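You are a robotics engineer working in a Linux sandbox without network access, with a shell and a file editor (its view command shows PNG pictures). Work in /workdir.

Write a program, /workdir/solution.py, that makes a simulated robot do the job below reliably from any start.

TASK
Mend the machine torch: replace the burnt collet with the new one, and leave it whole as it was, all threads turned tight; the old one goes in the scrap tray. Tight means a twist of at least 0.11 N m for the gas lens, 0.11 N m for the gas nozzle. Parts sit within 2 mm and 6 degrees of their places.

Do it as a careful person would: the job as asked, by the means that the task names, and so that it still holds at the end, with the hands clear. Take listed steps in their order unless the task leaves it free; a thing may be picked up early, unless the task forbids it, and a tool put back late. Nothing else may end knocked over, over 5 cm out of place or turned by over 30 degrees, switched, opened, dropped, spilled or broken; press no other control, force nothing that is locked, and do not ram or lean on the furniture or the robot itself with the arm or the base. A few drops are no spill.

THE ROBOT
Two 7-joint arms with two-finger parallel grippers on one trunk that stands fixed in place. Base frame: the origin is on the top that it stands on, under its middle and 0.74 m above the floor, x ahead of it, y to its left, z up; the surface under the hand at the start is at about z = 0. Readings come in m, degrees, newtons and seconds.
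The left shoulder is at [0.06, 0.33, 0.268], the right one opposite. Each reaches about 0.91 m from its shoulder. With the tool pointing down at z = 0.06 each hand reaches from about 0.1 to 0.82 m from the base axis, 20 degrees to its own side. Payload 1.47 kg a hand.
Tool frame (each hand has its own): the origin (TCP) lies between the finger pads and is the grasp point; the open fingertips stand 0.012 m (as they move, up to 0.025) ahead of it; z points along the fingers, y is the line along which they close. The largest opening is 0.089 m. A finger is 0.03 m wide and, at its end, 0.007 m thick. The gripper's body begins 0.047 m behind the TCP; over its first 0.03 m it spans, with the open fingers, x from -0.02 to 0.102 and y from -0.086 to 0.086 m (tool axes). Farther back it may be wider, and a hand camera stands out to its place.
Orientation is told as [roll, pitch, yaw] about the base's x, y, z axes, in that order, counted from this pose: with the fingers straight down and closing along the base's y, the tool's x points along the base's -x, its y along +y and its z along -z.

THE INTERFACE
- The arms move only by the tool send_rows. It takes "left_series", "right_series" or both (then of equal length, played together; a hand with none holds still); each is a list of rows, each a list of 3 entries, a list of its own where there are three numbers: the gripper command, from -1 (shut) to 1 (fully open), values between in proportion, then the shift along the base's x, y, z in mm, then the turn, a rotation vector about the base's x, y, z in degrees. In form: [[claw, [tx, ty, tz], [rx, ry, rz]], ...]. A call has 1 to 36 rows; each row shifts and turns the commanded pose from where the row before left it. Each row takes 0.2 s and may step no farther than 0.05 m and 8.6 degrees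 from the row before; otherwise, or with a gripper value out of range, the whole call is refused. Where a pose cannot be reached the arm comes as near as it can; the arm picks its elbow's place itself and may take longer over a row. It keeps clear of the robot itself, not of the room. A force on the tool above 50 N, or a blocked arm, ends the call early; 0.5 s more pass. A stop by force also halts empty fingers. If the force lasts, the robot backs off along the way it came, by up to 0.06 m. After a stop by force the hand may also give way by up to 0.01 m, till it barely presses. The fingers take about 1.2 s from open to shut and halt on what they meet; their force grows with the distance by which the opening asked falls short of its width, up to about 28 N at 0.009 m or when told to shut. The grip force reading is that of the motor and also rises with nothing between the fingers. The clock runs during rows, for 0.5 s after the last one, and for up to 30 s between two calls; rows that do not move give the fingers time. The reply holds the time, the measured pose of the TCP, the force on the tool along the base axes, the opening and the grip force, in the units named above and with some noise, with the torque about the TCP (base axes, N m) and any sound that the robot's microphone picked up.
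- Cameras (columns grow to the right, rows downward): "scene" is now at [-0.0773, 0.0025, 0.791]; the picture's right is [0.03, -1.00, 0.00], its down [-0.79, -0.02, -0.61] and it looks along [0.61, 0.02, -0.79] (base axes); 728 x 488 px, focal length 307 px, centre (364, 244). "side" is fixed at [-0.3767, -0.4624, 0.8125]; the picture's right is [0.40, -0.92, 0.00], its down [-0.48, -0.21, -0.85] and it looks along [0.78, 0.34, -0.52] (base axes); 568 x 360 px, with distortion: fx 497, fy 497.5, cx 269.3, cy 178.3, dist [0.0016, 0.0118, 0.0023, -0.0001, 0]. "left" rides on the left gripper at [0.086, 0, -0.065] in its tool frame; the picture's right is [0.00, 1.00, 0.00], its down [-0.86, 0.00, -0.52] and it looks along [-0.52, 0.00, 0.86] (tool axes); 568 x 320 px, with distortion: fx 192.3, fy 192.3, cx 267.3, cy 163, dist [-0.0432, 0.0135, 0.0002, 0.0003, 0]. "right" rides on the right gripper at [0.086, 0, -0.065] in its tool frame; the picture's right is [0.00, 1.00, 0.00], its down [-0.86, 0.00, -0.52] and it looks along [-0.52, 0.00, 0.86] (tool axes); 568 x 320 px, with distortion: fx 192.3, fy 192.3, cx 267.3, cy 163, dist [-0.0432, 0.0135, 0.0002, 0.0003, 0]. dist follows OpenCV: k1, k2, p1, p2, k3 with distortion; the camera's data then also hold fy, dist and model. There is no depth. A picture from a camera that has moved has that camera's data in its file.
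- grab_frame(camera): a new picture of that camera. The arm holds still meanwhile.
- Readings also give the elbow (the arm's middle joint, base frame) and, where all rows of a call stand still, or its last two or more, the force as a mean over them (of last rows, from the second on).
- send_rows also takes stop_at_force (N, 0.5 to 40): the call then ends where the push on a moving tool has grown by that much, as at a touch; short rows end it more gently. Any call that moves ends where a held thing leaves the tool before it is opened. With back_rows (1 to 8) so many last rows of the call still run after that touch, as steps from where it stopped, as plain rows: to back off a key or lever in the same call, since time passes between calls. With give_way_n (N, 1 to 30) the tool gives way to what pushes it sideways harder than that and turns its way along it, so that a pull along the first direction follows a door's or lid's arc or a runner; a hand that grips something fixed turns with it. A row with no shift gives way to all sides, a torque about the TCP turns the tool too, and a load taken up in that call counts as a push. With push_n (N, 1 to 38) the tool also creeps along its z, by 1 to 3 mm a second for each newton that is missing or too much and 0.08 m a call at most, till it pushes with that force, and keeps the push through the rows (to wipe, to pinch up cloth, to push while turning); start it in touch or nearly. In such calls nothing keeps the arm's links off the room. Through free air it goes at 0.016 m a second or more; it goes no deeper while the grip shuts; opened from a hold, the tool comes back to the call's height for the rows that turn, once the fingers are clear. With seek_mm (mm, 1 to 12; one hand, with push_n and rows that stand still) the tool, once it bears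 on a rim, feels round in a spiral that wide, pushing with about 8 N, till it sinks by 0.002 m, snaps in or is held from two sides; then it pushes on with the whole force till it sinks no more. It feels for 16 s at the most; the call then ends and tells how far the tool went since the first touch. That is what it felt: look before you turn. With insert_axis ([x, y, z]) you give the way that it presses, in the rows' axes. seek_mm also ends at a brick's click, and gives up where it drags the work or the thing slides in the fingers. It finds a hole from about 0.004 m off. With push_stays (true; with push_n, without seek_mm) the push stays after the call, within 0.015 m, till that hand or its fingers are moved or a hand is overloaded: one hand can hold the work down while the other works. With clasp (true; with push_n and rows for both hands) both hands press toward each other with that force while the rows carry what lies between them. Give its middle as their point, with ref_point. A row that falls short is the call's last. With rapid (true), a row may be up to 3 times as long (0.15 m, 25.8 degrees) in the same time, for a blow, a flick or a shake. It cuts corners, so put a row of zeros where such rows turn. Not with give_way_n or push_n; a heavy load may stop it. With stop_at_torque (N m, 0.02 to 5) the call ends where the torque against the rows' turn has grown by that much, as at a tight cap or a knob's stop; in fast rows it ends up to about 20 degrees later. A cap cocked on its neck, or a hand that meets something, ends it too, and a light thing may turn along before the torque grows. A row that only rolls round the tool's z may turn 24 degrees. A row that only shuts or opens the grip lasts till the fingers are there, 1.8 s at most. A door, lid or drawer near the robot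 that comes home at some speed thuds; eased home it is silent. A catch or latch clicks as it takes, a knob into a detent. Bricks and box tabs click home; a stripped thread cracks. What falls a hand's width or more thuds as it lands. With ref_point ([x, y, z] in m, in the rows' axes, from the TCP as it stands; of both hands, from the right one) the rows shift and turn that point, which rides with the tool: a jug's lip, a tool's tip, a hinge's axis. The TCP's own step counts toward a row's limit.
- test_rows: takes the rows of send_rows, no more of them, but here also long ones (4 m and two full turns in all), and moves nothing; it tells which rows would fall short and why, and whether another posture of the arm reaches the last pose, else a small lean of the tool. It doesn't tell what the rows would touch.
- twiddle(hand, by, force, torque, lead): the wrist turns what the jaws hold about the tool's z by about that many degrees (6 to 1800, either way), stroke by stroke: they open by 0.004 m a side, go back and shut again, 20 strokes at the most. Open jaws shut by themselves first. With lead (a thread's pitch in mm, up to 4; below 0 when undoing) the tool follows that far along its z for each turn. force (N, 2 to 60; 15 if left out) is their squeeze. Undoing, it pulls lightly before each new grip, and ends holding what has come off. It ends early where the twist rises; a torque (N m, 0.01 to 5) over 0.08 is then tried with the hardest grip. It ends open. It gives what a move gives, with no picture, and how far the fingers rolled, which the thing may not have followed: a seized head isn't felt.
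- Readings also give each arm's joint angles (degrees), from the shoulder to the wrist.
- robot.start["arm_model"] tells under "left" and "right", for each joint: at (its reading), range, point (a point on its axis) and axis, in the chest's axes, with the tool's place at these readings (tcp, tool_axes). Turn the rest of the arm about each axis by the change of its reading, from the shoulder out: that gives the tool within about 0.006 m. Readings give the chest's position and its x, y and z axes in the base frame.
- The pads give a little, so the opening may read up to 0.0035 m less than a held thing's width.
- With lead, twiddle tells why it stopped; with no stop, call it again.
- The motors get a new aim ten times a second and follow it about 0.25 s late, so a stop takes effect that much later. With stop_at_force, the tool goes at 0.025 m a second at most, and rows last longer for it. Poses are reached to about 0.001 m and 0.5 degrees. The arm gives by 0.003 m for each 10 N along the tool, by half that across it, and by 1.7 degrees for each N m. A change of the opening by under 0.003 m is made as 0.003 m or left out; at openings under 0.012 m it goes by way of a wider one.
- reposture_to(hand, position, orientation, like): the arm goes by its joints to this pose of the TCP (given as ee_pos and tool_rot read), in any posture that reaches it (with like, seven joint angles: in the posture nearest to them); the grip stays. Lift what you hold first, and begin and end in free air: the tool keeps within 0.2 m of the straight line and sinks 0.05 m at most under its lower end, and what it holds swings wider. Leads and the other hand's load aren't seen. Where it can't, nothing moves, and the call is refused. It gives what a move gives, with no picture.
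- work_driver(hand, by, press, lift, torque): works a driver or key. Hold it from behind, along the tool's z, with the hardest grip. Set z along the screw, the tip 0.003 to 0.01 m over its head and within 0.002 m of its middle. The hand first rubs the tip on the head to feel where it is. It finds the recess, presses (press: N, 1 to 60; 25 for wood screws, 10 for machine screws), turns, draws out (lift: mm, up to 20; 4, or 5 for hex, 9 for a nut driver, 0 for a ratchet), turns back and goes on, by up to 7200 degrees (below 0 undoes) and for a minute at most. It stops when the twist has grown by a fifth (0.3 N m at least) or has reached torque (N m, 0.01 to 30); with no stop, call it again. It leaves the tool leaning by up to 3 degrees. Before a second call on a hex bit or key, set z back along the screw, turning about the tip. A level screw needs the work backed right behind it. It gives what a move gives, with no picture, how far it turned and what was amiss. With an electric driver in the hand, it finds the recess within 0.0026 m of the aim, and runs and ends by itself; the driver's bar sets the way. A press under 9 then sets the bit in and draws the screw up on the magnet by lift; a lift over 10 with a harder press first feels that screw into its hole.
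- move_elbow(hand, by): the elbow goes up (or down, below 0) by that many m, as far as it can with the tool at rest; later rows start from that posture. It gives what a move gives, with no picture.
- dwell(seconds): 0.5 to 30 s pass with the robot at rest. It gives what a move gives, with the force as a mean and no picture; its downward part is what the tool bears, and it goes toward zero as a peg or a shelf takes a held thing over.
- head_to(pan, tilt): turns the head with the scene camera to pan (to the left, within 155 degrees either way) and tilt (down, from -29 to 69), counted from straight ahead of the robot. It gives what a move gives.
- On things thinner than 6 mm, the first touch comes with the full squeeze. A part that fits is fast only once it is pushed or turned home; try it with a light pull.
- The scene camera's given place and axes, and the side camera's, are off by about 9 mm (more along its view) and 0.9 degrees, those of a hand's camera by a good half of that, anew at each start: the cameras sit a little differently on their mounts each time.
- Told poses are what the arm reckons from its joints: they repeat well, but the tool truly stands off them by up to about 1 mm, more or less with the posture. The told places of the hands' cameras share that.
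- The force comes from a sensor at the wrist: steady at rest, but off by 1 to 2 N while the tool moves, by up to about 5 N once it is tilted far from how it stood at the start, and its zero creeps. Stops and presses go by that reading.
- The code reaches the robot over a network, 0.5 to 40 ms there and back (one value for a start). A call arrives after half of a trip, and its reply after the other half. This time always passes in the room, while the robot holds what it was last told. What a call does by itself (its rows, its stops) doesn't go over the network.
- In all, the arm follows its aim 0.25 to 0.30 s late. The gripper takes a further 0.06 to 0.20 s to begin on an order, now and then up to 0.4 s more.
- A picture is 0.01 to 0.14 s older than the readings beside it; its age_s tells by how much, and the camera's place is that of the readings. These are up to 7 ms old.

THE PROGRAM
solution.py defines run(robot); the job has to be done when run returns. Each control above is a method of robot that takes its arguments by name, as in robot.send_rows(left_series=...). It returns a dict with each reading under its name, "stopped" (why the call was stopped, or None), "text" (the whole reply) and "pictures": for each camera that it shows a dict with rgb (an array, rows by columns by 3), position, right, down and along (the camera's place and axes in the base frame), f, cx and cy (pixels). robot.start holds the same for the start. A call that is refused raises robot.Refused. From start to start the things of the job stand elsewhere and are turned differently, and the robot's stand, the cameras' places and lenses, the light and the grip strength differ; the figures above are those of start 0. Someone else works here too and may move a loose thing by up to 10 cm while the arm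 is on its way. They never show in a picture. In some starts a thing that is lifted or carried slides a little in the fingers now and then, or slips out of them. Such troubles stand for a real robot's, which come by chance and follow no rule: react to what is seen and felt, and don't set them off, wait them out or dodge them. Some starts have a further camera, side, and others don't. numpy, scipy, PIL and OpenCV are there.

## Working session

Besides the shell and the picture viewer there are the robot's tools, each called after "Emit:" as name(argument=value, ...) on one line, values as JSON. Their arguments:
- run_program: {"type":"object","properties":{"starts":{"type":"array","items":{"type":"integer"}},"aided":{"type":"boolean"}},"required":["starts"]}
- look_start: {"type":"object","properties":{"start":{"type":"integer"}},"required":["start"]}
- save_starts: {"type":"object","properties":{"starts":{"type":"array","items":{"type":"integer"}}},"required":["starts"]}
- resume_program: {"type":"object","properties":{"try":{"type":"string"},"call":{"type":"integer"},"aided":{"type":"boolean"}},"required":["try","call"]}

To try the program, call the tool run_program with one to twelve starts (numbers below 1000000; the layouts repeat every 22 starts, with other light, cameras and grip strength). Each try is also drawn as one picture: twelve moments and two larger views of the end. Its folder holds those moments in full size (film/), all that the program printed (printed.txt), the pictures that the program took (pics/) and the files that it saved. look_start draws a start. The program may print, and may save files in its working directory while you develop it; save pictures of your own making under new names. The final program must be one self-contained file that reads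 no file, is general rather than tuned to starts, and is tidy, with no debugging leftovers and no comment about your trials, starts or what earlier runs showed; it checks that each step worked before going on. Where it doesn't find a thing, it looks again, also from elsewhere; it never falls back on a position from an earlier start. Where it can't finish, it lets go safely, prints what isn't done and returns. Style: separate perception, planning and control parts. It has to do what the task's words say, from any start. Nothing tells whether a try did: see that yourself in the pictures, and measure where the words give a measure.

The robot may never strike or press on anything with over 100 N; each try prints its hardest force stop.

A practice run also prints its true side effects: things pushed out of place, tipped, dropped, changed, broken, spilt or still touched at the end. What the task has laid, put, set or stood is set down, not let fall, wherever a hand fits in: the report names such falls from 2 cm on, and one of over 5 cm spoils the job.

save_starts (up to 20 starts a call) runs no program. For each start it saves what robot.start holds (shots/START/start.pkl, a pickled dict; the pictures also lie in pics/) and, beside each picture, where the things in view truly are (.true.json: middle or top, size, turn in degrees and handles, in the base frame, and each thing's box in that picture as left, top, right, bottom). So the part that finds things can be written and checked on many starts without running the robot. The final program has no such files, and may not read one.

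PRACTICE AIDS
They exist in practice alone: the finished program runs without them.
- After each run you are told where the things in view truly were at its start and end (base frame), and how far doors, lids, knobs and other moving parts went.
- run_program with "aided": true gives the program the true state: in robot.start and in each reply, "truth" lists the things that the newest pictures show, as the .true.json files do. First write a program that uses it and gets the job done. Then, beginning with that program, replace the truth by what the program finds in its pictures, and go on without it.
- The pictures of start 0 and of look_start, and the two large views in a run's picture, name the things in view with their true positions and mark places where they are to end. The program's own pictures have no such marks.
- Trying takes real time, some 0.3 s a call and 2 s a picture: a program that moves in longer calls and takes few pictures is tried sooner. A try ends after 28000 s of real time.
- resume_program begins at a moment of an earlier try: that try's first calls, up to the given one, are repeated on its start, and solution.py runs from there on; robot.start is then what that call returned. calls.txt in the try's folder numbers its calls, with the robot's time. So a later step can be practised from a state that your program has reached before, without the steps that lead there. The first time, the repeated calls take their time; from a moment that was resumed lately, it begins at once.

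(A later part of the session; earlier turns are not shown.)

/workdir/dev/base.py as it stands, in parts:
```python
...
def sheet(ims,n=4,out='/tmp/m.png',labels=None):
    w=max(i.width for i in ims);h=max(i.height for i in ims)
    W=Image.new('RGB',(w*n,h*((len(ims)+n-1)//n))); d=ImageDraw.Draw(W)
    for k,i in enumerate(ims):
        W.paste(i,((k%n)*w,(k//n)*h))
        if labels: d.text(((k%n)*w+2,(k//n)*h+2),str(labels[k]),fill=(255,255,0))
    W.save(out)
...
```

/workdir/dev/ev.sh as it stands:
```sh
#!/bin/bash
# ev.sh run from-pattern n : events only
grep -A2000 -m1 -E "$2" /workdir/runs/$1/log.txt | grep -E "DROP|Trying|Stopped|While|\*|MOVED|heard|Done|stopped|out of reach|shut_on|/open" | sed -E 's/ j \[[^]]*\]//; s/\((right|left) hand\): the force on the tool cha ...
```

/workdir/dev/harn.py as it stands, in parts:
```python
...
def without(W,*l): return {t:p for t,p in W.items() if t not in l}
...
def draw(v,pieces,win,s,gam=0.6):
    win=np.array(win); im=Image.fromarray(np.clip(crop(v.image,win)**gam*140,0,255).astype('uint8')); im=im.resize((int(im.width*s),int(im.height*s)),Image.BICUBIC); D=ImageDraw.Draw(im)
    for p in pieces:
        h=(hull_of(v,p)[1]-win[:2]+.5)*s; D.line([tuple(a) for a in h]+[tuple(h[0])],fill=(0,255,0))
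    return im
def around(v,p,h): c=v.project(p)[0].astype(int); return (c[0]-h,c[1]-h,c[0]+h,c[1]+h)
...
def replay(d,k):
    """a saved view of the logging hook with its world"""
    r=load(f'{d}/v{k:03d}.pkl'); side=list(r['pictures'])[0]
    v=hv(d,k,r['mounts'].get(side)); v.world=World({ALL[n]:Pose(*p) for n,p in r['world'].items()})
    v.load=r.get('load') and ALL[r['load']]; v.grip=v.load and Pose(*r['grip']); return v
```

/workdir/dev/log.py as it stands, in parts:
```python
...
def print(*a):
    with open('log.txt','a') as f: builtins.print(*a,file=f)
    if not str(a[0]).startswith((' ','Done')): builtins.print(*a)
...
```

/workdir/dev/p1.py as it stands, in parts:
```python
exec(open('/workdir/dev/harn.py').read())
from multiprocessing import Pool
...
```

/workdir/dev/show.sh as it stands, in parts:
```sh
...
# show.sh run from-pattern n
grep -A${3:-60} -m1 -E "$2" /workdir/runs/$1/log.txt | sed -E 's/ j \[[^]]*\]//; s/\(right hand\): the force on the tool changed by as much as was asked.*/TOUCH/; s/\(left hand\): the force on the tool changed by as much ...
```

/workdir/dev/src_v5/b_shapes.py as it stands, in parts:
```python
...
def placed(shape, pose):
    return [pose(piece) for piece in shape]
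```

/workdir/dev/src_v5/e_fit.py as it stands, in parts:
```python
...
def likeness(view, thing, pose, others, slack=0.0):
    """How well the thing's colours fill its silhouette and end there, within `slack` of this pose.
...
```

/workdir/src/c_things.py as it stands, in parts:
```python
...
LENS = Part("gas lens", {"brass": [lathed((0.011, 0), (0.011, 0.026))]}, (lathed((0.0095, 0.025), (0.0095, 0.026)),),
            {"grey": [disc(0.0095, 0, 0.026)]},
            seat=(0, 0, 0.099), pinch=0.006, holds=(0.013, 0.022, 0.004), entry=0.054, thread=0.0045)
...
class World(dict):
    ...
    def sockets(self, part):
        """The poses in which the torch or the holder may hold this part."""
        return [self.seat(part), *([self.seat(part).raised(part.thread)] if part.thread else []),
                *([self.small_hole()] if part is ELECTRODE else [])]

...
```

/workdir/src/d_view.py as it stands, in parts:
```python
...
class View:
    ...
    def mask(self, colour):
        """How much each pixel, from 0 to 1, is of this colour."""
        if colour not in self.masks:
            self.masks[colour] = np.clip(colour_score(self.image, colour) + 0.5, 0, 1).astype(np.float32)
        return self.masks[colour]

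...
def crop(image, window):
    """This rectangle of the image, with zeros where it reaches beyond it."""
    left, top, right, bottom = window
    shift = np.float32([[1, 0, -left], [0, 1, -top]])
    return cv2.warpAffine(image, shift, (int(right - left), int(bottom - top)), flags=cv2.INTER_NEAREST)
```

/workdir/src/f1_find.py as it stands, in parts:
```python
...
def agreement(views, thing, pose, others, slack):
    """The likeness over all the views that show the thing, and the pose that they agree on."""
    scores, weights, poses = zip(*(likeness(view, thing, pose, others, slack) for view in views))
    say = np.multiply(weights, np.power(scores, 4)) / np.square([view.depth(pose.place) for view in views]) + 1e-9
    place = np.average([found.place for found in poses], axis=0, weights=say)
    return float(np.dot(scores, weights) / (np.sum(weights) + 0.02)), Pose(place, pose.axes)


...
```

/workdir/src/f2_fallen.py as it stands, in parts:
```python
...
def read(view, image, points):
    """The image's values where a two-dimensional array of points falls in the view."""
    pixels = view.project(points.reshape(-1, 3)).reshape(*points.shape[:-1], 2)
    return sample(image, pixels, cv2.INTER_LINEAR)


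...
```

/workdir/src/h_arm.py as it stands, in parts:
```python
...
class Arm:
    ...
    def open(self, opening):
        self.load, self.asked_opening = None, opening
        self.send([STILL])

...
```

Emit:
run_program(starts=[600,601,602,603,604,605,606,607,608,609,610,611], aided=true)

```text
start 600: the program ran to its end; ended at 810 s after 401 calls; force stops 0; side effects: none; picture: runs/028_start600/film.png
truly, at the start (base frame, m): insulator ring middle [0.65, -0.025, 0.088], turned 0.0 degrees; new collet middle [0.603, 0.129, 0.016], turned 155.0 degrees; wire guide middle [0.684, -0.025, 0.12], turned 0.0 degrees; gas nozzle middle [0.65, -0.025, 0.118], turned 0.0 degrees; scrap top [0.477, 0.068, 0.004], turned -178.0 degrees; scrap tray middle [0.477, 0.068, 0.013], turned -178.0 degrees; spares holder middle [0.46, -0.02, 0.015], turned 0.0 degrees; slotted block middle [0.45, -0.175, 0.014], turned 9.0 degrees
truly, at the end (base frame, m): insulator ring middle [0.65, -0.025, 0.088], turned 0.0 degrees; new collet middle [0.65, -0.025, 0.102], turned 146.0 degrees; wire guide middle [0.684, -0.025, 0.12], turned 0.0 degrees; gas nozzle middle [0.65, -0.025, 0.118], turned 2.0 degrees; burnt collet middle [0.477, 0.067, 0.02], turned 60.0 degrees; scrap top [0.477, 0.068, 0.004], turned -178.0 degrees
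Trying again, since the electrode has left the fingers.
Trying again, since the electrode has left the fingers.

start 601: the program ran to its end; ended at 639 s after 278 calls; force stops 0; side effects: none; picture: runs/028_start601/film.png
truly, at the start (base frame, m): insulator ring middle [0.6, -0.075, 0.088], turned 0.0 degrees; new collet middle [0.324, -0.145, 0.016], turned -155.0 degrees; wire guide middle [0.634, -0.075, 0.12], turned 0.0 degrees; gas nozzle middle [0.6, -0.075, 0.118], turned 0.0 degrees; scrap top [0.39, 0.05, 0.004], turned 0.0 degrees; slotted block middle [0.4, -0.225, 0.014], turned 9.0 degrees; scrap tray middle [0.39, 0.05, 0.013], turned 0.0 degrees; spares holder middle [0.41, -0.07, 0.015], turned 0.0 degrees
truly, at the end (base frame, m): new collet middle [0.324, -0.145, 0.016], turned -155.0 degrees; wire guide middle [0.589, -0.2, 0.035], turned 30.0 degrees; gas lens middle [0.6, -0.075, 0.117], turned 120.0 degrees; gas nozzle middle [0.5, -0.195, 0.027], turned 5.0 degrees; scrap top [0.39, 0.05, 0.004], turned 0.0 degrees
Trying again, since the gas lens has left the fingers.
Stopped, since the gas lens is nowhere to be seen.
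Not done: unscrew the gas lens.
Not done: pull the electrode out.
Not done: put the burnt collet in the scrap tray.
Not done: fit the new collet.
Not done: fit the electrode.
Not done: screw the gas lens on.
Not done: screw the gas nozzle on.
Not done: fit the wire guide.

start 602: the program ran to its end; ended at 321 s after 130 calls; force stops 0; side effects: none; picture: runs/028_start602/film.png
truly, at the start (base frame, m): insulator ring middle [0.65, -0.025, 0.088], turned 0.0 degrees; new collet middle [0.53, -0.085, 0.016], turned -106.0 degrees; wire guide middle [0.684, -0.025, 0.12], turned 0.0 degrees; gas nozzle middle [0.65, -0.025, 0.118], turned 0.0 degrees; scrap top [0.44, 0.1, 0.004], turned 0.0 degrees; slotted block middle [0.45, -0.175, 0.014], turned 9.0 degrees; scrap tray middle [0.44, 0.1, 0.013], turned 0.0 degrees; spares holder middle [0.46, -0.02, 0.015], turned 0.0 degrees
truly, at the end (base frame, m): insulator ring middle [0.65, -0.025, 0.088], turned 0.0 degrees; new collet middle [0.53, -0.085, 0.016], turned -106.0 degrees; wire guide middle [0.645, -0.157, 0.035], turned 90.0 degrees; gas lens middle [0.65, -0.025, 0.112], turned 0.0 degrees; gas nozzle middle [0.545, -0.16, 0.027], turned 37.0 degrees; scrap top [0.44, 0.1, 0.004], turned 0.0 degrees
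Trying again, since the wire guide has left the fingers.
Stopped, since no hand can take the gas lens where it has to go.
Not done: unscrew the gas lens.
Not done: pull the electrode out.
Not done: put the burnt collet in the scrap tray.
Not done: fit the new collet.
Not done: fit the electrode.
Not done: screw the gas lens on.
Not done: screw the gas nozzle on.
Not done: fit the wire guide.

start 603: the program ran to its end; ended at 1093 s after 500 calls; force stops 0; side effects: none; picture: runs/028_start603/film.png
truly, at the start (base frame, m): insulator ring middle [0.407, -0.371, 0.088], turned -45.0 degrees; new collet middle [0.396, -0.262, 0.016], turned 32.0 degrees; wire guide middle [0.43, -0.395, 0.12], turned -45.0 degrees; gas nozzle middle [0.407, -0.371, 0.118], turned -45.0 degrees; scrap top [0.346, -0.134, 0.004], turned -45.0 degrees; spares holder middle [0.276, -0.233, 0.015], turned -45.0 degrees; slotted block middle [0.159, -0.336, 0.014], turned -36.0 degrees; scrap tray middle [0.346, -0.134, 0.013], turned -45.0 degrees; leaflet middle [0.684, -0.272, 0.133], turned -53.0 degrees
truly, at the end (base frame, m): insulator ring middle [0.407, -0.371, 0.088], turned -45.0 degrees; new collet middle [0.406, -0.371, 0.102], turned 23.0 degrees; wire guide middle [0.431, -0.395, 0.12], turned -45.0 degrees; gas nozzle middle [0.407, -0.371, 0.118], turned -36.0 degrees; burnt collet middle [0.393, -0.269, 0.005], turned -122.0 degrees; scrap top [0.346, -0.134, 0.004], turned -45.0 degrees
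Trying again, since the burnt collet has left the fingers.
Trying again, since the burnt collet is not where it was.
Trying again, since the burnt collet is not where it was.
Trying again, since the burnt collet is not where it was.
Trying again, since the burnt collet is not where it was.
Trying again, since the burnt collet is not where it was.
Trying again, since the burnt collet is not where it was.
Trying again, since the burnt collet is not where it was.
Trying again, since the burnt collet is not where it was.
Trying again, since the burnt collet is not where it was.
Trying again, since the burnt collet is not where it was.
Trying again, since the burnt collet is not where it was.
Going on without the burnt collet, since the burnt collet could not be moved.
Trying again, since the gas nozzle has left the fingers.
Not done: put the burnt collet in the scrap tray.

start 604: the program ran to its end; ended at 593 s after 323 calls; force stops 0; side effects: none; picture: runs/028_start604/film.png
truly, at the start (base frame, m): insulator ring middle [0.65, -0.075, 0.088], turned 0.0 degrees; new collet middle [0.604, -0.148, 0.016], turned 6.0 degrees; wire guide middle [0.684, -0.075, 0.12], turned 0.0 degrees; gas nozzle middle [0.65, -0.075, 0.118], turned 0.0 degrees; scrap top [0.44, 0.05, 0.004], turned 0.0 degrees; slotted block middle [0.45, -0.225, 0.014], turned 9.0 degrees; scrap tray middle [0.44, 0.05, 0.013], turned 0.0 degrees; spares holder middle [0.46, -0.07, 0.015], turned 0.0 degrees
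truly, at the end (base frame, m): insulator ring middle [0.65, -0.075, 0.088], turned 0.0 degrees; new collet middle [0.65, -0.075, 0.102], turned 144.0 degrees; wire guide middle [0.684, -0.075, 0.12], turned 1.0 degrees; gas nozzle middle [0.65, -0.075, 0.118], turned 21.0 degrees; burnt collet middle [0.44, 0.05, 0.02], turned 63.0 degrees; scrap top [0.44, 0.05, 0.004], turned 0.0 degrees

start 605: the program ran to its end; ended at 691 s after 354 calls; force stops 0; side effects: none; picture: runs/028_start605/film.png
truly, at the start (base frame, m): insulator ring middle [0.6, -0.025, 0.088], turned 0.0 degrees; new collet middle [0.668, 0.058, 0.016], turned -57.0 degrees; wire guide middle [0.634, -0.025, 0.12], turned 0.0 degrees; gas nozzle middle [0.6, -0.025, 0.118], turned 0.0 degrees; scrap top [0.39, 0.1, 0.004], turned 0.0 degrees; slotted block middle [0.4, -0.175, 0.014], turned 9.0 degrees; spares holder middle [0.41, -0.02, 0.015], turned 0.0 degrees; scrap tray middle [0.39, 0.1, 0.013], turned 0.0 degrees; leaflet middle [0.625, 0.31, 0.133], turned 7.0 degrees
truly, at the end (base frame, m): insulator ring middle [0.6, -0.025, 0.088], turned 0.0 degrees; new collet middle [0.6, -0.025, 0.102], turned 8.0 degrees; wire guide middle [0.634, -0.025, 0.12], turned 0.0 degrees; gas nozzle middle [0.6, -0.025, 0.118], turned 6.0 degrees; burnt collet middle [0.39, 0.099, 0.02], turned 77.0 degrees; scrap top [0.39, 0.1, 0.004], turned 0.0 degrees
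Trying again, since the gas lens has left the fingers.
Trying again, since the gas lens has left the fingers.

start 606: the program ran to its end; ended at 651 s after 283 calls; force stops 0; side effects: none; picture: runs/028_start606/film.png
truly, at the start (base frame, m): insulator ring middle [0.6, -0.075, 0.088], turned 0.0 degrees; new collet middle [0.53, -0.003, 0.016], turned -17.0 degrees; wire guide middle [0.634, -0.075, 0.12], turned 0.0 degrees; gas nozzle middle [0.6, -0.075, 0.118], turned 0.0 degrees; scrap top [0.39, 0.05, 0.004], turned 0.0 degrees; slotted block middle [0.4, -0.225, 0.014], turned 9.0 degrees; spares holder middle [0.41, -0.07, 0.015], turned 0.0 degrees; scrap tray middle [0.39, 0.05, 0.013], turned 0.0 degrees
truly, at the end (base frame, m): insulator ring middle [0.6, -0.075, 0.088], turned 0.0 degrees; new collet middle [0.53, -0.003, 0.016], turned -17.0 degrees; wire guide middle [0.588, -0.202, 0.035], turned 30.0 degrees; gas lens middle [0.6, -0.075, 0.117], turned 132.0 degrees; gas nozzle middle [0.5, -0.194, 0.027], turned 9.0 degrees; scrap top [0.39, 0.05, 0.004], turned 0.0 degrees
Trying again, since the gas lens has left the fingers.
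Stopped, since the gas lens is nowhere to be seen.
Not done: unscrew the gas lens.
Not done: pull the electrode out.
Not done: put the burnt collet in the scrap tray.
Not done: fit the new collet.
Not done: fit the electrode.
Not done: screw the gas lens on.
Not done: screw the gas nozzle on.
Not done: fit the wire guide.

start 607: the program ran to its end; ended at 568 s after 313 calls; force stops 0; side effects: none; picture: runs/028_start607/film.png
truly, at the start (base frame, m): insulator ring middle [0.6, -0.025, 0.088], turned 0.0 degrees; new collet middle [0.587, -0.129, 0.016], turned -166.0 degrees; wire guide middle [0.634, -0.025, 0.12], turned 0.0 degrees; gas nozzle middle [0.6, -0.025, 0.118], turned 0.0 degrees; scrap top [0.39, 0.1, 0.004], turned 0.0 degrees; slotted block middle [0.4, -0.175, 0.014], turned 9.0 degrees; scrap tray middle [0.39, 0.1, 0.013], turned 0.0 degrees; spares holder middle [0.41, -0.02, 0.015], turned 0.0 degrees; leaflet middle [0.7, 0.193, 0.133], turned -2.0 degrees
truly, at the end (base frame, m): insulator ring middle [0.6, -0.025, 0.088], turned 0.0 degrees; new collet middle [0.6, -0.025, 0.102], turned -136.0 degrees; wire guide middle [0.634, -0.025, 0.12], turned 1.0 degrees; gas nozzle middle [0.6, -0.025, 0.118], turned 13.0 degrees; burnt collet middle [0.39, 0.098, 0.02], turned 67.0 degrees; scrap top [0.39, 0.1, 0.004], turned 0.0 degrees

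start 608: the program ran to its end; ended at 594 s after 310 calls; force stops 0; side effects: none; picture: runs/028_start608/film.png
truly, at the start (base frame, m): insulator ring middle [0.225, -0.1, 0.088], turned -90.0 degrees; new collet middle [0.327, -0.181, 0.016], turned 80.0 degrees; wire guide middle [0.225, -0.134, 0.12], turned -90.0 degrees; gas lens middle [0.225, -0.1, 0.112], turned -90.0 degrees; gas nozzle middle [0.225, -0.1, 0.118], turned -90.0 degrees; scrap top [0.35, 0.11, 0.004], turned -90.0 degrees; leaflet middle [0.553, -0.033, 0.133], turned -81.0 degrees; scrap tray middle [0.35, 0.11, 0.013], turned -90.0 degrees; spares holder middle [0.23, 0.09, 0.015], turned -90.0 degrees
truly, at the end (base frame, m): insulator ring middle [0.225, -0.1, 0.088], turned -90.0 degrees; new collet middle [0.225, -0.1, 0.102], turned 173.0 degrees; wire guide middle [0.225, -0.134, 0.12], turned -90.0 degrees; gas nozzle middle [0.225, -0.1, 0.118], turned -120.0 degrees; burnt collet middle [0.35, 0.11, 0.02], turned -153.0 degrees; scrap top [0.35, 0.11, 0.004], turned -90.0 degrees

start 609: the program ran to its end; ended at 630 s after 321 calls; force stops 0; side effects: none; picture: runs/028_start609/film.png
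truly, at the start (base frame, m): new collet middle [0.678, -0.006, 0.016], turned 92.0 degrees; wire guide middle [0.566, 0.075, 0.12], turned 180.0 degrees; gas lens middle [0.6, 0.075, 0.112], turned 180.0 degrees; gas nozzle middle [0.6, 0.075, 0.118], turned 180.0 degrees; scrap top [0.788, -0.028, 0.004], turned -170.0 degrees; leaflet middle [0.678, -0.243, 0.133], turned -174.0 degrees
truly, at the end (base frame, m): insulator ring middle [0.6, 0.075, 0.088], turned 180.0 degrees; new collet middle [0.6, 0.074, 0.102], turned 133.0 degrees; pointed tungsten electrode middle [0.6, 0.075, 0.118], turned -156.0 degrees; wire guide middle [0.567, 0.075, 0.12], turned 180.0 degrees; gas lens middle [0.6, 0.075, 0.112], turned -173.0 degrees; gas nozzle middle [0.6, 0.075, 0.118], turned -173.0 degrees; burnt collet middle [0.789, -0.028, 0.02], turned 166.0 degrees; scrap top [0.788, -0.028, 0.004], turned -170.0 degrees

start 610: the program ran to its end; ended at 608 s after 320 calls; force stops 0; side effects: none; picture: runs/028_start610/film.png
truly, at the start (base frame, m): insulator ring middle [0.65, -0.025, 0.088], turned 0.0 degrees; new collet middle [0.78, 0.123, 0.016], turned 26.0 degrees; wire guide middle [0.684, -0.025, 0.12], turned 0.0 degrees; gas nozzle middle [0.65, -0.025, 0.118], turned 0.0 degrees; scrap top [0.459, 0.073, 0.004], turned 171.0 degrees; slotted block middle [0.45, -0.175, 0.014], turned 9.0 degrees; scrap tray middle [0.459, 0.073, 0.013], turned 171.0 degrees; spares holder middle [0.46, -0.02, 0.015], turned 0.0 degrees
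truly, at the end (base frame, m): insulator ring middle [0.65, -0.025, 0.088], turned 0.0 degrees; new collet middle [0.65, -0.025, 0.102], turned 12.0 degrees; wire guide middle [0.684, -0.025, 0.12], turned 0.0 degrees; gas lens middle [0.65, -0.025, 0.112], turned 33.0 degrees; gas nozzle middle [0.65, -0.025, 0.118], turned -2.0 degrees; burnt collet middle [0.459, 0.072, 0.02], turned 77.0 degrees; scrap top [0.459, 0.073, 0.004], turned 171.0 degrees

start 611: the program ran to its end; ended at 591 s after 311 calls; force stops 0; side effects: none; picture: runs/028_start611/film.png
truly, at the start (base frame, m): insulator ring middle [0.513, 0.265, 0.088], turned 45.0 degrees; new collet middle [0.441, 0.057, 0.016], turned 124.0 degrees; wire guide middle [0.537, 0.289, 0.12], turned 45.0 degrees; gas nozzle middle [0.513, 0.265, 0.118], turned 45.0 degrees; scrap top [0.298, 0.193, 0.004], turned 33.0 degrees; leaflet middle [0.463, 0.548, 0.133], turned 35.0 degrees; slotted block middle [0.477, 0.017, 0.014], turned 54.0 degrees; spares holder middle [0.375, 0.134, 0.015], turned 45.0 degrees
truly, at the end (base frame, m): insulator ring middle [0.513, 0.265, 0.088], turned 45.0 degrees; new collet middle [0.513, 0.265, 0.102], turned 158.0 degrees; wire guide middle [0.537, 0.289, 0.12], turned 46.0 degrees; gas nozzle middle [0.513, 0.265, 0.118], turned 53.0 degrees; burnt collet middle [0.298, 0.194, 0.02], turned 0.0 degrees; scrap top [0.298, 0.193, 0.004], turned 33.0 degrees; leaflet middle [0.463, 0.548, 0.133], turned 35.0 degrees
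```

```bash
cd /workdir; for s in 601 606; do echo == $s; grep -B14 -A14 -m1 "Trying again" runs/028_start$s/log.txt | sed -E 's/ j \[[^]]*\]//; s#/follow/send2?##' | cut -c1-260; done
```

```text
== 601
      r pick/unscrew/roll 16 t 205.9 p [0.6002, -0.0759, 0.1322] e [ 0.3 -0.4 -0.5] r [0.0, -0.1, -45.0] F [0.4, 0.9, -1.2] Tz 0.01 w 0.0216 
      r unscrew/rewind/open 1 t 207.8 p [0.6002, -0.0757, 0.1329] e [ 0.3 -0.2  0.2] r [0.0, -0.1, -45.0] F [-0.1, 0.9, -0.4] Tz -0.01 w 0.036 
      r unscrew/rewind/roll 11 t 210.5 p [0.6003, -0.0755, 0.1327] e [ 0.4  0.  -0. ] r [0.1, 0.2, 95.0] F [0.0, 0.5, -0.8] Tz 0.0 w 0.036 
      r move/go/follow 2 t 211.4 p [0.6001, -0.0754, 0.1331] e [0.2 0.1 0.4] r [0.1, 0.2, 95.2] F [0.1, 0.5, -0.7] Tz -0.01 w 0.036 
      r unscrew/rewind/shut_on 1 t 212.8 p [0.6003, -0.0754, 0.1331] e [0.4 0.1 0.4] r [0.1, 0.2, 95.2] F [1.3, 0.9, -0.5] Tz 0.0 w 0.0224 
      r pick/unscrew/roll 16 t 216.5 p [0.6002, -0.0757, 0.1335] e [ 0.3 -0.2 -0.1] r [0.0, 0.1, -44.7] F [-0.1, 0.1, -0.4] Tz 0.02 w 0.0224 
      r unscrew/rewind/open 1 t 217.6 p [0.6002, -0.0756, 0.1335] e [ 0.3 -0.1 -0.1] r [0.0, 0.1, -44.7] F [-0.1, 0.5, -0.7] Tz 0.0 w 0.0364 
      r unscrew/rewind/roll 11 t 220.3 p [0.6003, -0.0758, 0.1339] e [ 0.4 -0.3  0.3] r [0.0, -0.2, 95.3] F [-0.2, 0.3, -0.6] Tz 0.0 w 0.0364 
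      r move/go/follow 2 t 221.3 p [0.6003, -0.0757, 0.1338] e [ 0.4 -0.2  0.2] r [0.0, -0.2, 95.4] F [-0.3, 0.3, -0.5] Tz 0.0 w 0.0364 
      r unscrew/rewind/shut_on 1 t 222.6 p [0.6004, -0.0757, 0.1338] e [ 0.5 -0.2  0.2] r [0.0, -0.2, 95.4] F [-0.3, 0.4, -0.5] Tz 0.0 w 0.0224 
      r pick/unscrew/roll 16 t 226.3 p [0.5998, -0.0755, 0.1344] e [-0.1  0.  -0.1] r [0.0, -0.1, -45.0] F [-0.2, 0.3, -0.6] Tz -0.01 w 0.0224 
      r pick/unscrew/resists_pull 2 t 227.2 p [0.5999, -0.0756, 0.1343] e [-0.  -0.1 -0.2] r [0.0, -0.1, -45.1] F [-0.1, 0.2, -0.4] Tz -0.01 w 0.0224 
      r pick/unscrew/resists_pull 3 t 228.4 p [0.6001, -0.0755, 0.1375] e [ 0.2  0.  -0. ] r [0.0, -0.1, -45.1] F [-0.2, 0.5, -1.1] Tz 0.0 w 0.0224 
      r pick/feel/follow 12 t 230.4 p [0.5992, -0.0755, 0.1759] e [0. 0. 0.] r [0.0, -0.1, -45.1] F [-0.5, 0.4, -0.6] Tz 0.0 w 0.0008 stopped in row 9 (right hand): the held thing left the tool; the commanded pose is now the measured one
Trying again, since the gas lens has left the fingers.
      r transfer/free_hand/open 1 t 231.3 p [0.5992, -0.0756, 0.1759] e [ 0.  -0.1  0. ] r [0.0, -0.1, -45.1] F [-0.1, 0.7, -0.8] Tz 0.0 w 0.0128 
      r move/go/follow 3 t 232.4 p [0.5992, -0.0755, 0.2259] e [0. 0. 0.] r [0.0, -0.1, -45.1] F [-0.2, 0.7, -0.4] Tz 0.0 w 0.0128 
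      r travel/go/follow 31 t 239.2 p [0.6314, -0.1611, 0.2304] e [ 0.  -0.2  0.4] r [-0.2, -0.2, 110.3] F [-0.4, 0.5, -0.5] Tz 0.0 w 0.0128 
   v015 right look_at
      r travel/go/follow 17 t 243.2 p [0.6641, -0.0456, 0.2301] e [ 0.  -0.3  0.1] r [-0.2, 0.0, -154.6] F [-0.3, 0.6, -0.6] Tz -0.01 w 0.0128 
   v016 right look_at
      r travel/go/follow 17 t 247.1 p [0.5543, 0.0028, 0.2307] e [ 0.2 -0.3  0.7] r [0.1, -0.1, -59.8] F [-0.1, 0.7, -0.5] Tz 0.0 w 0.0128 
   v017 right look_at
      r travel/go/follow 29 t 253.6 p [0.6068, -0.0932, 0.2225] e [0.3 0.2 0.5] r [0.0, -0.1, 110.3] F [0.1, 0.9, -0.4] Tz 0.0 w 0.0128 
   v018 right look_at
      r travel/go/follow 17 t 257.6 p [0.6169, -0.0673, 0.222] e [-0.2  0.1  0. ] r [0.0, 0.0, -154.7] F [-0.4, 0.3, -0.3] Tz 0.0 w 0.0128 
   v019 right look_at
      r travel/go/follow 17 t 261.5 p [0.5907, -0.0587, 0.2223] e [0.4 0.4 0.3] r [0.2, 0.0, -59.8] F [-0.3, 0.5, -0.6] Tz -0.01 w 0.0128 
   v020 right look_at
== 606
      r pick/unscrew/roll 16 t 206.5 p [0.6001, -0.0748, 0.1327] e [-0.1 -0.  -0. ] r [0.0, -0.1, -44.5] F [-0.2, 0.4, 0.1] Tz 0.03 w 0.0216 
      r unscrew/rewind/open 1 t 207.6 p [0.6001, -0.0748, 0.1327] e [-0.1 -0.  -0. ] r [0.0, -0.1, -44.5] F [-0.2, 0.2, 0.0] Tz 0.01 w 0.036 
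      r unscrew/rewind/roll 11 t 210.4 p [0.6003, -0.0752, 0.1332] e [ 0.1 -0.4  0.5] r [0.1, -0.1, 94.9] F [-0.2, 0.0, -0.1] Tz 0.02 w 0.036 
      r move/go/follow 2 t 211.3 p [0.6002, -0.0746, 0.1326] e [-0.   0.2 -0.1] r [0.1, -0.1, 95.0] F [-0.1, 0.1, -0.1] Tz 0.02 w 0.036 
      r unscrew/rewind/shut_on 1 t 212.7 p [0.5999, -0.0746, 0.1326] e [-0.3  0.2 -0.1] r [0.1, -0.1, 95.0] F [-1.4, -0.1, 0.4] Tz 0.02 w 0.0223 
      r pick/unscrew/roll 16 t 216.4 p [0.5998, -0.0747, 0.1336] e [-0.4  0.1 -0. ] r [0.1, -0.1, -44.5] F [-0.3, 0.3, 0.3] Tz 0.03 w 0.0223 
      r unscrew/rewind/open 1 t 217.6 p [0.5998, -0.0747, 0.1335] e [-0.4  0.1 -0.1] r [0.1, -0.1, -44.5] F [-0.2, 0.2, 0.0] Tz 0.01 w 0.0364 
      r unscrew/rewind/roll 11 t 220.4 p [0.6002, -0.075, 0.1338] e [-0.  -0.2  0.2] r [-0.1, -0.2, 95.4] F [-0.2, 0.1, 0.1] Tz 0.01 w 0.0364 
      r move/go/follow 2 t 221.3 p [0.6001, -0.0749, 0.1338] e [-0.1 -0.1  0.2] r [-0.1, -0.2, 95.5] F [-0.1, 0.0, 0.1] Tz 0.01 w 0.0364 
      r unscrew/rewind/shut_on 1 t 222.7 p [0.5999, -0.0749, 0.1338] e [-0.3 -0.1  0.2] r [0.0, -0.2, 95.5] F [-1.1, -0.1, 0.3] Tz 0.01 w 0.0223 
      r pick/unscrew/roll 16 t 226.4 p [0.6004, -0.0748, 0.1341] e [ 0.2 -0.  -0.4] r [0.0, 0.0, -44.8] F [-0.1, 0.7, 0.1] Tz 0.02 w 0.0223 
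      r pick/unscrew/resists_pull 2 t 227.4 p [0.6003, -0.0748, 0.1341] e [ 0.1 -0.  -0.4] r [0.0, -0.1, -44.9] F [0.0, 0.5, 0.0] Tz 0.02 w 0.0223 
      r pick/unscrew/resists_pull 3 t 228.5 p [0.6004, -0.0749, 0.1371] e [ 0.2 -0.1 -0.4] r [0.0, -0.1, -44.9] F [-0.2, 0.2, -0.5] Tz 0.01 w 0.0223 
      r pick/feel/follow 12 t 231.2 p [0.5998, -0.0748, 0.1879] e [0. 0. 0.] r [0.0, -0.1, -44.9] F [-0.3, 0.1, -0.1] Tz 0.0 w 0.0 stopped in row 11 (right hand): the held thing left the tool; the commanded pose is now the measured one
Trying again, since the gas lens has left the fingers.
      r transfer/free_hand/open 1 t 232.4 p [0.6001, -0.0748, 0.1883] e [0.3 0.  0.4] r [0.0, -0.1, -44.9] F [-0.1, 0.1, 0.0] Tz 0.01 w 0.012 
      r move/go/follow 3 t 233.5 p [0.5998, -0.0746, 0.2385] e [0.  0.2 0.6] r [0.0, -0.1, -44.9] F [0.0, 0.0, 0.0] Tz 0.01 w 0.012 
      r travel/go/follow 31 t 240.3 p [0.632, -0.1596, 0.2299] e [ 0.3  0.6 -0.1] r [-0.1, -0.2, 110.1] F [0.0, 0.2, 0.0] Tz 0.01 w 0.012 
   v015 right look_at
      r travel/go/follow 17 t 244.3 p [0.6648, -0.0441, 0.2293] e [ 0.4  0.4 -0.7] r [-0.2, -0.1, -154.6] F [-0.1, 0.2, -0.1] Tz 0.01 w 0.012 
   v016 right look_at
      r travel/go/follow 17 t 248.3 p [0.5545, 0.0037, 0.2295] e [ 0.2 -0.1 -0.5] r [0.0, -0.2, -59.8] F [-0.2, 0.1, 0.1] Tz 0.01 w 0.012 
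   v017 right look_at
      r travel/go/follow 29 t 254.8 p [0.6066, -0.0927, 0.2216] e [-0.2 -0.1 -0.4] r [0.1, -0.1, 110.3] F [-0.2, 0.1, 0.0] Tz 0.01 w 0.012 
   v018 right look_at
      r travel/go/follow 17 t 258.8 p [0.6176, -0.0665, 0.2223] e [0.3 0.2 0.3] r [0.1, 0.0, -154.7] F [-0.1, -0.1, -0.2] Tz 0.02 w 0.012 
   v019 right look_at
      r travel/go/follow 17 t 262.8 p [0.5911, -0.0579, 0.2216] e [ 0.5  0.5 -0.4] r [0.0, 0.1, -59.8] F [-0.1, 0.1, 0.1] Tz 0.02 w 0.012 
   v020 right look_at
```

```bash
cd /workdir && for s in 600 602 603 605; do echo == $s; grep -B4 -A1 "left the fingers" runs/028_start$s/log.txt | sed -E 's/ j \[[^]]*\]//; s#/follow/send2?##' | cut -c1-290; done; tail -22 runs/028_start602/log.txt | cut -c1-200
```

```text
== 600
      r transfer/pick/shut_on 1 t 334.4 p [0.5104, -0.02, 0.0709] e [-0.3 -0.   0.4] r [-0.1, 0.1, -151.0] F [0.2, -0.1, 0.2] Tz 0.01 w 0.004 
      r pick/feel/follow 8 t 336.5 p [0.5105, -0.0199, 0.1028] e [-0.2  0.1 -0.1] r [-0.1, 0.0, -151.0] F [0.0, 0.1, 0.1] Tz -0.01 w 0.004 
      r move/go/follow 2 t 337.5 p [0.5112, -0.0197, 0.121] e [0.5 0.3 0.1] r [-0.1, 0.1, -151.0] F [0.2, 0.1, 0.0] Tz -0.01 w 0.004 
      r travel/go/follow 12 t 340.1 p [0.6507, -0.0243, 0.2076] e [0. 0. 0.] r [0.2, -0.4, -150.6] F [-0.1, 0.2, -0.2] Tz 0.01 w 0.0 heard: thud | stopped in row 11 (right hand): the held thing left the tool; the commanded pose is now the measured one
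Trying again, since the electrode has left the fingers.
      r transfer/free_hand/open 1 t 341.2 p [0.6508, -0.0243, 0.2073] e [ 0.1  0.  -0.3] r [0.2, -0.3, -150.6] F [0.2, 0.1, 0.2] Tz 0.0 w 0.0121 
--
      r transfer/pick/shut_on 1 t 483.7 p [0.2894, -0.22, 0.027] e [-0.3  0.1 -0.1] r [1.1, 54.8, -44.6] F [0.1, -1.3, -0.3] Tz -0.11 w 0.004 
      r pick/feel/follow 4 t 485.0 p [0.2893, -0.22, 0.0421] e [-0.4  0.1 -0. ] r [1.1, 54.8, -44.6] F [0.3, -1.5, -0.7] Tz -0.09 w 0.004 
      r move/go/follow 2 t 486.0 p [0.2887, -0.22, 0.0604] e [-1.   0.1  0.3] r [1.1, 54.7, -44.6] F [0.1, -1.3, -0.7] Tz -0.1 w 0.004 
      r travel/go/follow 31 t 487.4 p [0.2887, -0.2195, 0.1198] e [0. 0. 0.] r [0.9, 47.9, -44.6] F [-0.2, -1.1, -0.5] Tz -0.08 w 0.0 stopped in row 4 (right hand): the held thing left the tool; the commanded pose is now the measured one
Trying again, since the electrode has left the fingers.
      r transfer/free_hand/open 1 t 488.6 p [0.289, -0.2199, 0.1198] e [ 0.3 -0.4  0. ] r [0.7, 48.0, -44.8] F [0.3, -1.3, -0.4] Tz -0.08 w 0.0121 
== 602
      r transfer/pick/shut_on 1 t 70.9 p [0.6934, -0.0257, 0.1196] e [ 0.2 -0.2 -0.4] r [0.2, 9.9, 177.8] F [-0.3, -1.5, 0.5] Tz 0.03 w 0.0359 
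      r pick/feel/follow 6 t 72.7 p [0.693, -0.0257, 0.143] e [-0.2 -0.2 -0.4] r [0.1, 9.9, 177.8] F [0.4, -0.1, -0.9] Tz 0.0 w 0.0359 
      r move/go/follow 2 t 73.7 p [0.6932, -0.0253, 0.1618] e [0.  0.2 0.4] r [0.0, 10.0, 177.8] F [-0.3, -0.6, -1.1] Tz 0.01 w 0.0359 
      r travel/go/follow 13 t 76.0 p [0.6445, -0.1397, 0.206] e [0. 0. 0.] r [-0.1, 9.7, -151.5] F [0.5, -0.1, 0.2] Tz 0.01 w 0.0 heard: thud | stopped in row 8 (right hand): the held thing left the tool; the commanded pose is now the measured one
Trying again, since the wire guide has left the fingers.
      r transfer/free_hand/open 1 t 77.1 p [0.6445, -0.1395, 0.206] e [0.  0.2 0. ] r [-0.1, 9.7, -151.5] F [0.2, 0.0, 0.1] Tz 0.01 w 0.012 
== 603
      r transfer/pick/shut_on 1 t 280.0 p [0.4063, -0.3718, 0.1328] e [ 0.2 -0.2 -0.2] r [0.1, 0.0, 180.0] F [-0.1, 0.0, 0.7] Tz -0.01 w 0.0128 
      r pick/feel/follow 7 t 281.9 p [0.4058, -0.3719, 0.1596] e [-0.3 -0.3 -0.3] r [0.1, 0.0, 180.0] F [0.0, -0.4, 0.3] Tz -0.01 w 0.0128 
      r move/go/follow 2 t 282.8 p [0.4062, -0.3717, 0.1777] e [ 0.1 -0.1 -0.2] r [0.1, -0.1, 180.0] F [-0.1, -0.3, 0.5] Tz -0.01 w 0.0128 
      r travel/go/follow 14 t 285.0 p [0.3693, -0.2268, 0.1657] e [0. 0. 0.] r [0.0, -0.2, -152.4] F [0.1, -0.8, 0.7] Tz 0.0 w 0.0 heard: thud | stopped in row 8 (right hand): the held thing left the tool; the commanded pose is now the measured one
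Trying again, since the burnt collet has left the fingers.
      r transfer/free_hand/open 1 t 286.1 p [0.3692, -0.2268, 0.1656] e [-0.1  0.  -0.1] r [0.0, -0.2, -152.3] F [-0.1, -0.4, 0.7] Tz 0.0 w 0.012 
--
      r pick/feel/follow 12 t 925.9 p [0.3924, -0.527, 0.0353] e [ 0.   0.3 -0.2] r [-0.2, 0.1, 165.3] F [-0.5, -1.0, 0.3] Tz -0.02 w 0.0564 
      r transfer/pick/shut_on 1 t 927.2 p [0.3924, -0.5271, 0.0354] e [ 0.   0.2 -0.1] r [-0.2, 0.1, 165.3] F [-0.5, -1.1, 0.9] Tz -0.02 w 0.0356 
      r pick/feel/follow 4 t 928.5 p [0.3924, -0.5269, 0.0506] e [0.  0.4 0.1] r [-0.2, 0.1, 165.3] F [-0.4, -0.9, -0.7] Tz -0.02 w 0.0356 
      r move/go/follow 2 t 929.5 p [0.3924, -0.5275, 0.0685] e [ 0.  -0.2  0. ] r [-0.1, 0.1, 165.3] F [-0.4, -1.1, 0.3] Tz -0.02 w 0.0324 
Trying again, since the gas nozzle has left the fingers.
      r transfer/free_hand/open 1 t 930.6 p [0.393, -0.5269, 0.0687] e [0.6 0.4 0.2] r [-0.1, 0.1, 165.3] F [-0.4, -1.0, 0.1] Tz -0.01 w 0.0444 
== 605
      r pick/unscrew/resists_pull 3 t 226.0 p [0.5995, -0.0248, 0.137] e [-0.4  0.1 -0.5] r [0.0, 0.1, -40.6] F [-0.5, -0.1, -0.7] Tz -0.01 w 0.0226 
      r pick/feel/follow 12 t 228.9 p [0.6, -0.0252, 0.1903] e [ 0.1 -0.3 -0.1] r [0.0, 0.1, -40.5] F [-0.3, -0.1, -0.7] Tz -0.01 w 0.0226 
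      r move/go/follow 2 t 229.8 p [0.5998, -0.025, 0.2085] e [-0.1 -0.1  0.1] r [0.0, 0.1, -40.5] F [-0.6, -0.1, -0.7] Tz 0.0 w 0.0226 
      r travel/go/follow 21 t 233.4 p [0.5063, -0.1368, 0.2028] e [0. 0. 0.] r [0.0, 0.1, -142.6] F [-0.3, 0.0, 0.0] Tz 0.01 w 0.0 heard: thud | stopped in row 16 (right hand): the held thing left the tool; the commanded pose is now the measured one
Trying again, since the gas lens has left the fingers.
      r transfer/free_hand/open 1 t 234.6 p [0.5064, -0.1368, 0.2029] e [0.1 0.  0.1] r [0.0, 0.1, -142.5] F [-0.3, 0.0, 0.0] Tz 0.01 w 0.0118 
--
      r move/go/follow 2 t 290.6 p [0.5961, -0.2075, 0.0594] e [ 0.1 -0.4 -0.1] r [-0.1, -0.2, -70.3] F [-0.4, -0.4, -0.4] Tz -0.01 w 0.0218 
      r travel/go/follow 20 t 295.1 p [0.2005, -0.0865, 0.1088] e [ 0.4 -0.5  0.1] r [-0.2, -0.1, -100.1] F [-0.4, -0.4, -0.5] Tz 0.0 w 0.0218 
   v022 right carry
      r put/feel/follow 16 t 296.7 p [0.2005, -0.0858, 0.0829] e [0. 0. 0.] r [-0.2, -0.2, -100.1] F [-0.6, 0.0, 0.0] Tz 0.01 w 0.0 stopped in row 6 (right hand): the held thing left the tool; the commanded pose is now the measured one
Trying again, since the gas lens has left the fingers.
      r transfer/free_hand/open 1 t 297.8 p [0.2005, -0.0858, 0.0829] e [0. 0. 0.] r [-0.2, -0.2, -100.1] F [-0.5, -0.2, 0.1] Tz 0.01 w 0.0118 
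      r pick/feel/follow 14 t 300.3 p [0.6491, -0.0261, 0.1954] e [-1.  -0.2 -0.3] r [0.2, 0.2, -43.0] F [-0.3, -0.2, -0.6] Tz 0.0 w 0.0355 j [17, 42, 16, 62, -10, 76, -104] 
      r move/go/follow 2 t 301.3 p [0.6491, -0.0263, 0.2136] e [-1.  -0.4 -0.1] r [0.2, 0.2, -43.0] F [0.0, -0.1, -0.3] Tz 0.0 w 0.0355 j [18, 42, 16, 59, -10, 79, -104] 
      r travel/go/follow 19 t 305.7 p [0.5437, -0.1632, 0.1176] e [-0.5 -0.9 -0.1] r [0.1, 0.1, -134.7] F [-0.1, 0.2, -0.4] Tz 0.01 w 0.0355 j [18, 15, 1, 116, 0, 47, -26] 
   v027 right carry
   * check_grip None gas nozzle at [ 0.5425 -0.1648  0.0819] yaw 15.3 lean 0.1 ERR [-0.6 -1.8 -0.1] tyaw 37.0 ttilt 0 cpu 0.3
      r put/feel/follow 16 t 309.9 p [0.5454, -0.1608, 0.0438] e [-0.5 -0.5  0.1] r [0.1, 0.1, -134.7] F [-0.1, 0.4, -0.5] Tz 0.0 w 0.0355 j [18, 23, 1, 118, 0, 37, -25] 
      r put/feel/follow 11 t 311.8 p [0.5456, -0.1606, 0.0354] e [-0.3 -0.3 -0. ] r [0.1, 0.2, -134.7] F [0.1, 0.0, 0.3] Tz 0.01 w 0.0355 j [18, 25, 1, 118, -1, 36, -25] stopped in row 7 (right hand):
      r transfer/put/open 1 t 312.9 p [0.5456, -0.1606, 0.0354] e [-0.3 -0.3 -0. ] r [0.1, 0.2, -134.7] F [-0.1, 0.1, -0.2] Tz 0.01 w 0.0557 j [18, 25, 1, 118, -1, 36, -25] 
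      r move/go/follow 3 t 314.1 p [0.5457, -0.1607, 0.0908] e [-0.2 -0.4  0.3] r [0.1, 0.2, -134.7] F [-0.1, 0.1, 0.1] Tz 0.01 w 0.0557 j [17, 18, 1, 117, 0, 43, -25] 
   v028 right put
Done: unscrew the gas nozzle.
Stopped, since no hand can take the gas lens where it has to go.
      r move/go/follow 3 t 316.5 p [0.5452, -0.1615, 0.141] e [-0.7 -1.2  0.5] r [0.1, 0.2, -134.7] F [-0.3, 0.3, 0.4] Tz 0.0 w 0.0557 j [17, 13, 1, 114, 0, 51, -25] 
      r travel/go/follow 22 t 321.5 p [0.1984, -0.6296, 0.418] e [-1.2 -0.4 -0. ] r [0.2, 0.4, -154.6] F [0.2, -0.2, 0.1] Tz 0.0 w 0.0557 j [-8, -35, -35, 109, -20, 100, -67] 
Not done: unscrew the gas lens.
Not done: pull the electrode out.
Not done: put the burnt collet in the scrap tray.
Not done: fit the new collet.
Not done: fit the electrode.
Not done: screw the gas lens on.
Not done: screw the gas nozzle on.
Not done: fit the wire guide.
```

```bash
cd /workdir && cat > /tmp/a.py <<'EOF'
exec(open('/workdir/dev/harn.py').read())
ims=[];lab=[]
for d in ('runs/028_start601','runs/028_start606'):
    vs=[replay(d,k) for k in (18,19,20)]; W=vs[0].world; others=W.without(LENS)
    print([t.name for t in W], LENS in W and W[LENS].place)
    for p in W.sockets(LENS):
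        print(p.place,agreement(vs,LENS,p,others,0.002)[0],[np.round(likeness(v,LENS,p,others,0.002)[:2],2) for v in vs])
    for v in vs:
        w=around(v,p(LENS.middle),30); ims.append(draw(v,placed(LENS.shape,p),w,4)); 
        ims.append(Image.fromarray((crop(v.mask('brass'),w)*255).astype('uint8')).resize((240,240)).convert('RGB'))
sheet(ims,6)
EOF
python3 /tmp/a.py; grep -E "find_part" runs/028_start601/log.txt | head -5;  dev/ev.sh 028_start603 "left the fingers" 14; dev/ev.sh 028_start602 "left the fingers" 24
```

```text
['torch', 'burnt collet', 'electrode', 'gas lens', 'leaflet', 'scrap tray', 'spares holder', 'slotted block', 'new collet', 'wire guide', 'gas nozzle'] [ 0.5999 -0.0755  0.099 ]
[ 0.5999 -0.0755  0.099 ] 0.0 [array([0.22, 0.  ]), array([0.23, 0.  ]), array([0.22, 0.  ])]
[ 0.5999 -0.0755  0.1035] 0.0 [array([0.28, 0.  ]), array([0.3, 0. ]), array([0.25, 0.  ])]
['torch', 'burnt collet', 'electrode', 'gas lens', 'leaflet', 'scrap tray', 'spares holder', 'slotted block', 'new collet', 'wire guide', 'gas nozzle'] [ 0.6002 -0.0748  0.099 ]
[ 0.6002 -0.0748  0.099 ] 0.0 [array([0.31, 0.  ]), array([0.3, 0. ]), array([0.27, 0.  ])]
[ 0.6002 -0.0748  0.1035] 0.0 [array([0.4, 0. ]), array([0.41, 0.  ]), array([0.3, 0. ])]
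   * find_part False gas lens at [ 0.5999 -0.0755  0.099 ] yaw -0.0 lean 0.0 ERR [-0.1 -0.5 -5. ] tyaw 120.0 ttilt 0 cpu 0.1
   * find_part False gas lens at [ 0.5999 -0.0755  0.099 ] yaw -0.0 lean 0.0 ERR [-0.1 -0.5 -5. ] tyaw 120.0 ttilt 0 cpu 0.0
   * find_part False gas lens at [ 0.5999 -0.0755  0.099 ] yaw -0.0 lean 0.0 ERR [-0.1 -0.5 -5. ] tyaw 120.0 ttilt 0 cpu 0.0
   * find_part False gas lens at [ 0.5999 -0.0755  0.099 ] yaw -0.0 lean 0.0 cpu 0.0
   * find_part False gas lens at [ 0.5999 -0.0755  0.099 ] yaw -0.0 lean 0.0 cpu 0.0
Trying again, since the burnt collet has left the fingers.
      r transfer/free_hand/open 1 t 286.1 p [0.3692, -0.2268, 0.1656] r [0.0, -0.2, -152.3] F [-0.1, -0.4, 0.7] w 0.012 
   * find_part True burnt collet at [ 0.4057 -0.1678  0.0042] yaw -129.5 lean 84.0 ERR [ 2.9 89.4  0.8] tyaw -122.0 ttilt 85
      r pick/approach/open 1 t 329.9 p [0.3978, -0.2563, 0.1146] r [0.2, 0.0, -75.7] F [-0.1, -0.2, 0.6] w 0.0328 
   * MISSES burnt collet at [ 0.4057 -0.1678  0.0042] yaw -129.5 lean 84.0 ERR [ 2.9 89.4  0.8] tyaw -122.0 ttilt 85
Trying again, since the burnt collet is not where it was.
   * find_part True burnt collet at [ 0.3797 -0.1936  0.0042] yaw 46.8 lean 84.0 ERR [-2.7 86.6  0.8] tyaw -122.0 ttilt 85
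      r pick/approach/open 1 t 374.2 p [0.3981, -0.2576, 0.1157] r [0.1, 0.0, -75.7] F [0.0, -0.4, 0.7] w 0.0328 
   * MISSES burnt collet at [ 0.3797 -0.1936  0.0042] yaw 46.8 lean 84.0 ERR [-2.7 86.6  0.8] tyaw -122.0 ttilt 85
Trying again, since the burnt collet is not where it was.
   * find_part True burnt collet at [ 0.3851 -0.1918  0.0038] yaw 115.7 lean 74.8 ERR [ 2.5 87.9  2.9] tyaw -122.0 ttilt 85
      r pick/approach/open 1 t 418.0 p [0.3978, -0.2568, 0.1151] r [0.3, 0.0, -75.4] F [0.0, -0.1, 0.7] w 0.0328 
   * MISSES burnt collet at [ 0.3851 -0.1918  0.0038] yaw 115.7 lean 74.8 ERR [ 2.5 87.9  2.9] tyaw -122.0 ttilt 85
Trying again, since the burnt collet is not where it was.
Trying again, since the wire guide has left the fingers.
      r transfer/free_hand/open 1 t 77.1 p [0.6445, -0.1395, 0.206] r [-0.1, 9.7, -151.5] F [0.2, 0.0, 0.1] w 0.012 
   * find_part True wire guide at [ 0.6626 -0.202   0.0126] yaw 92.2 lean 88.0 ERR [ 0.5 -1.6  0.3] tyaw 56.0 ttilt 89
      r pick/approach/open 1 t 128.7 p [0.6663, -0.1694, 0.1201] r [0.2, -0.1, -71.9] F [0.1, -0.2, 0.0] w 0.0557 
      r transfer/pick/shut_on 1 t 138.0 p [0.6715, -0.1905, 0.0287] r [-1.4, 0.1, -126.7] F [-0.2, 0.1, 0.0] w 0.0359 
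      r put/feel/follow 10 t 150.2 p [0.2601, -0.2124, 0.0302] r [0.0, -2.0, -126.6] F [0.1, -0.2, 0.2] w 0.0359 stopped in row 6 TOUCH
      r transfer/put/open 1 t 151.6 p [0.2601, -0.2124, 0.0302] r [0.0, -2.0, -126.6] F [-0.1, -0.3, -0.1] w 0.0557 
   * find_part True wire guide at [ 0.2498 -0.2241  0.0126] yaw 91.2 lean 88.0 ERR [ 0.1 -0.8  0.3] tyaw 53.0 ttilt 89
      r pick/approach/open 1 t 197.9 p [0.2478, -0.196, 0.1213] r [0.3, 0.3, -54.1] F [-0.3, 0.2, -0.3] w 0.0557 
      r transfer/pick/shut_on 1 t 209.0 p [0.2668, -0.204, 0.0295] r [-1.7, -34.8, -128.4] F [-1.0, 0.1, -0.5] w 0.0359 
   * check_grip None wire guide at [ 0.6455 -0.1435  0.0817] yaw 89.8 lean 0.5 ERR [ 0.2 -1.3 -0.5] tyaw 89.0 ttilt 1
      r put/feel/follow 11 t 224.1 p [0.6459, -0.1608, 0.0271] r [0.6, 53.3, -89.7] F [1.3, 1.1, 0.4] w 0.0359 stopped in row 6 TOUCH
      r transfer/put/open 1 t 225.2 p [0.6459, -0.1608, 0.027] r [0.6, 53.3, -89.7] F [1.1, 1.1, 0.3] w 0.0557 
Done: take the wire guide off.
      r pick/approach/open 1 t 228.7 p [0.6453, -0.1887, 0.1065] r [0.6, 53.3, -89.7] F [1.5, 1.1, 0.3] w 0.0557 
   * refine True torch at [ 0.6501 -0.0259  0.    ] yaw -2.3 lean 0.0 ERR [ 0.1 -0.9]
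      r transfer/pick/shut_on 1 t 240.2 p [0.6496, -0.0263, 0.1267] r [0.3, 0.3, -152.1] F [0.8, 0.1, 0.4] w 0.0359 
      r unscrew/rewind/open 1 t 244.6 p [0.6511, -0.0269, 0.1271] r [0.3, 0.0, -42.3] F [-0.2, -0.2, -0.1] w 0.05 
      r unscrew/rewind/shut_on 1 t 249.7 p [0.6505, -0.0262, 0.1272] r [0.0, 0.1, 96.6] F [3.6, 1.0, 0.4] w 0.0348 
      r unscrew/rewind/open 1 t 255.1 p [0.6501, -0.0258, 0.1279] r [0.2, 0.3, -42.4] F [0.0, 0.1, 0.0] w 0.05 
      r unscrew/rewind/shut_on 1 t 260.2 p [0.6506, -0.0266, 0.1282] r [0.0, 0.3, 97.0] F [3.9, 1.2, -0.1] w 0.0355 
      r unscrew/rewind/open 1 t 265.6 p [0.65, -0.0257, 0.1289] r [0.1, 0.4, -42.4] F [-0.2, -0.1, -0.4] w 0.05 
      r unscrew/rewind/shut_on 1 t 270.7 p [0.6506, -0.0261, 0.1291] r [0.1, 0.1, 97.1] F [2.9, 0.8, 0.1] w 0.0359 
      r unscrew/rewind/open 1 t 275.6 p [0.6492, -0.0259, 0.1299] r [0.2, 0.3, -43.1] F [0.1, 0.1, 0.3] w 0.05 
```

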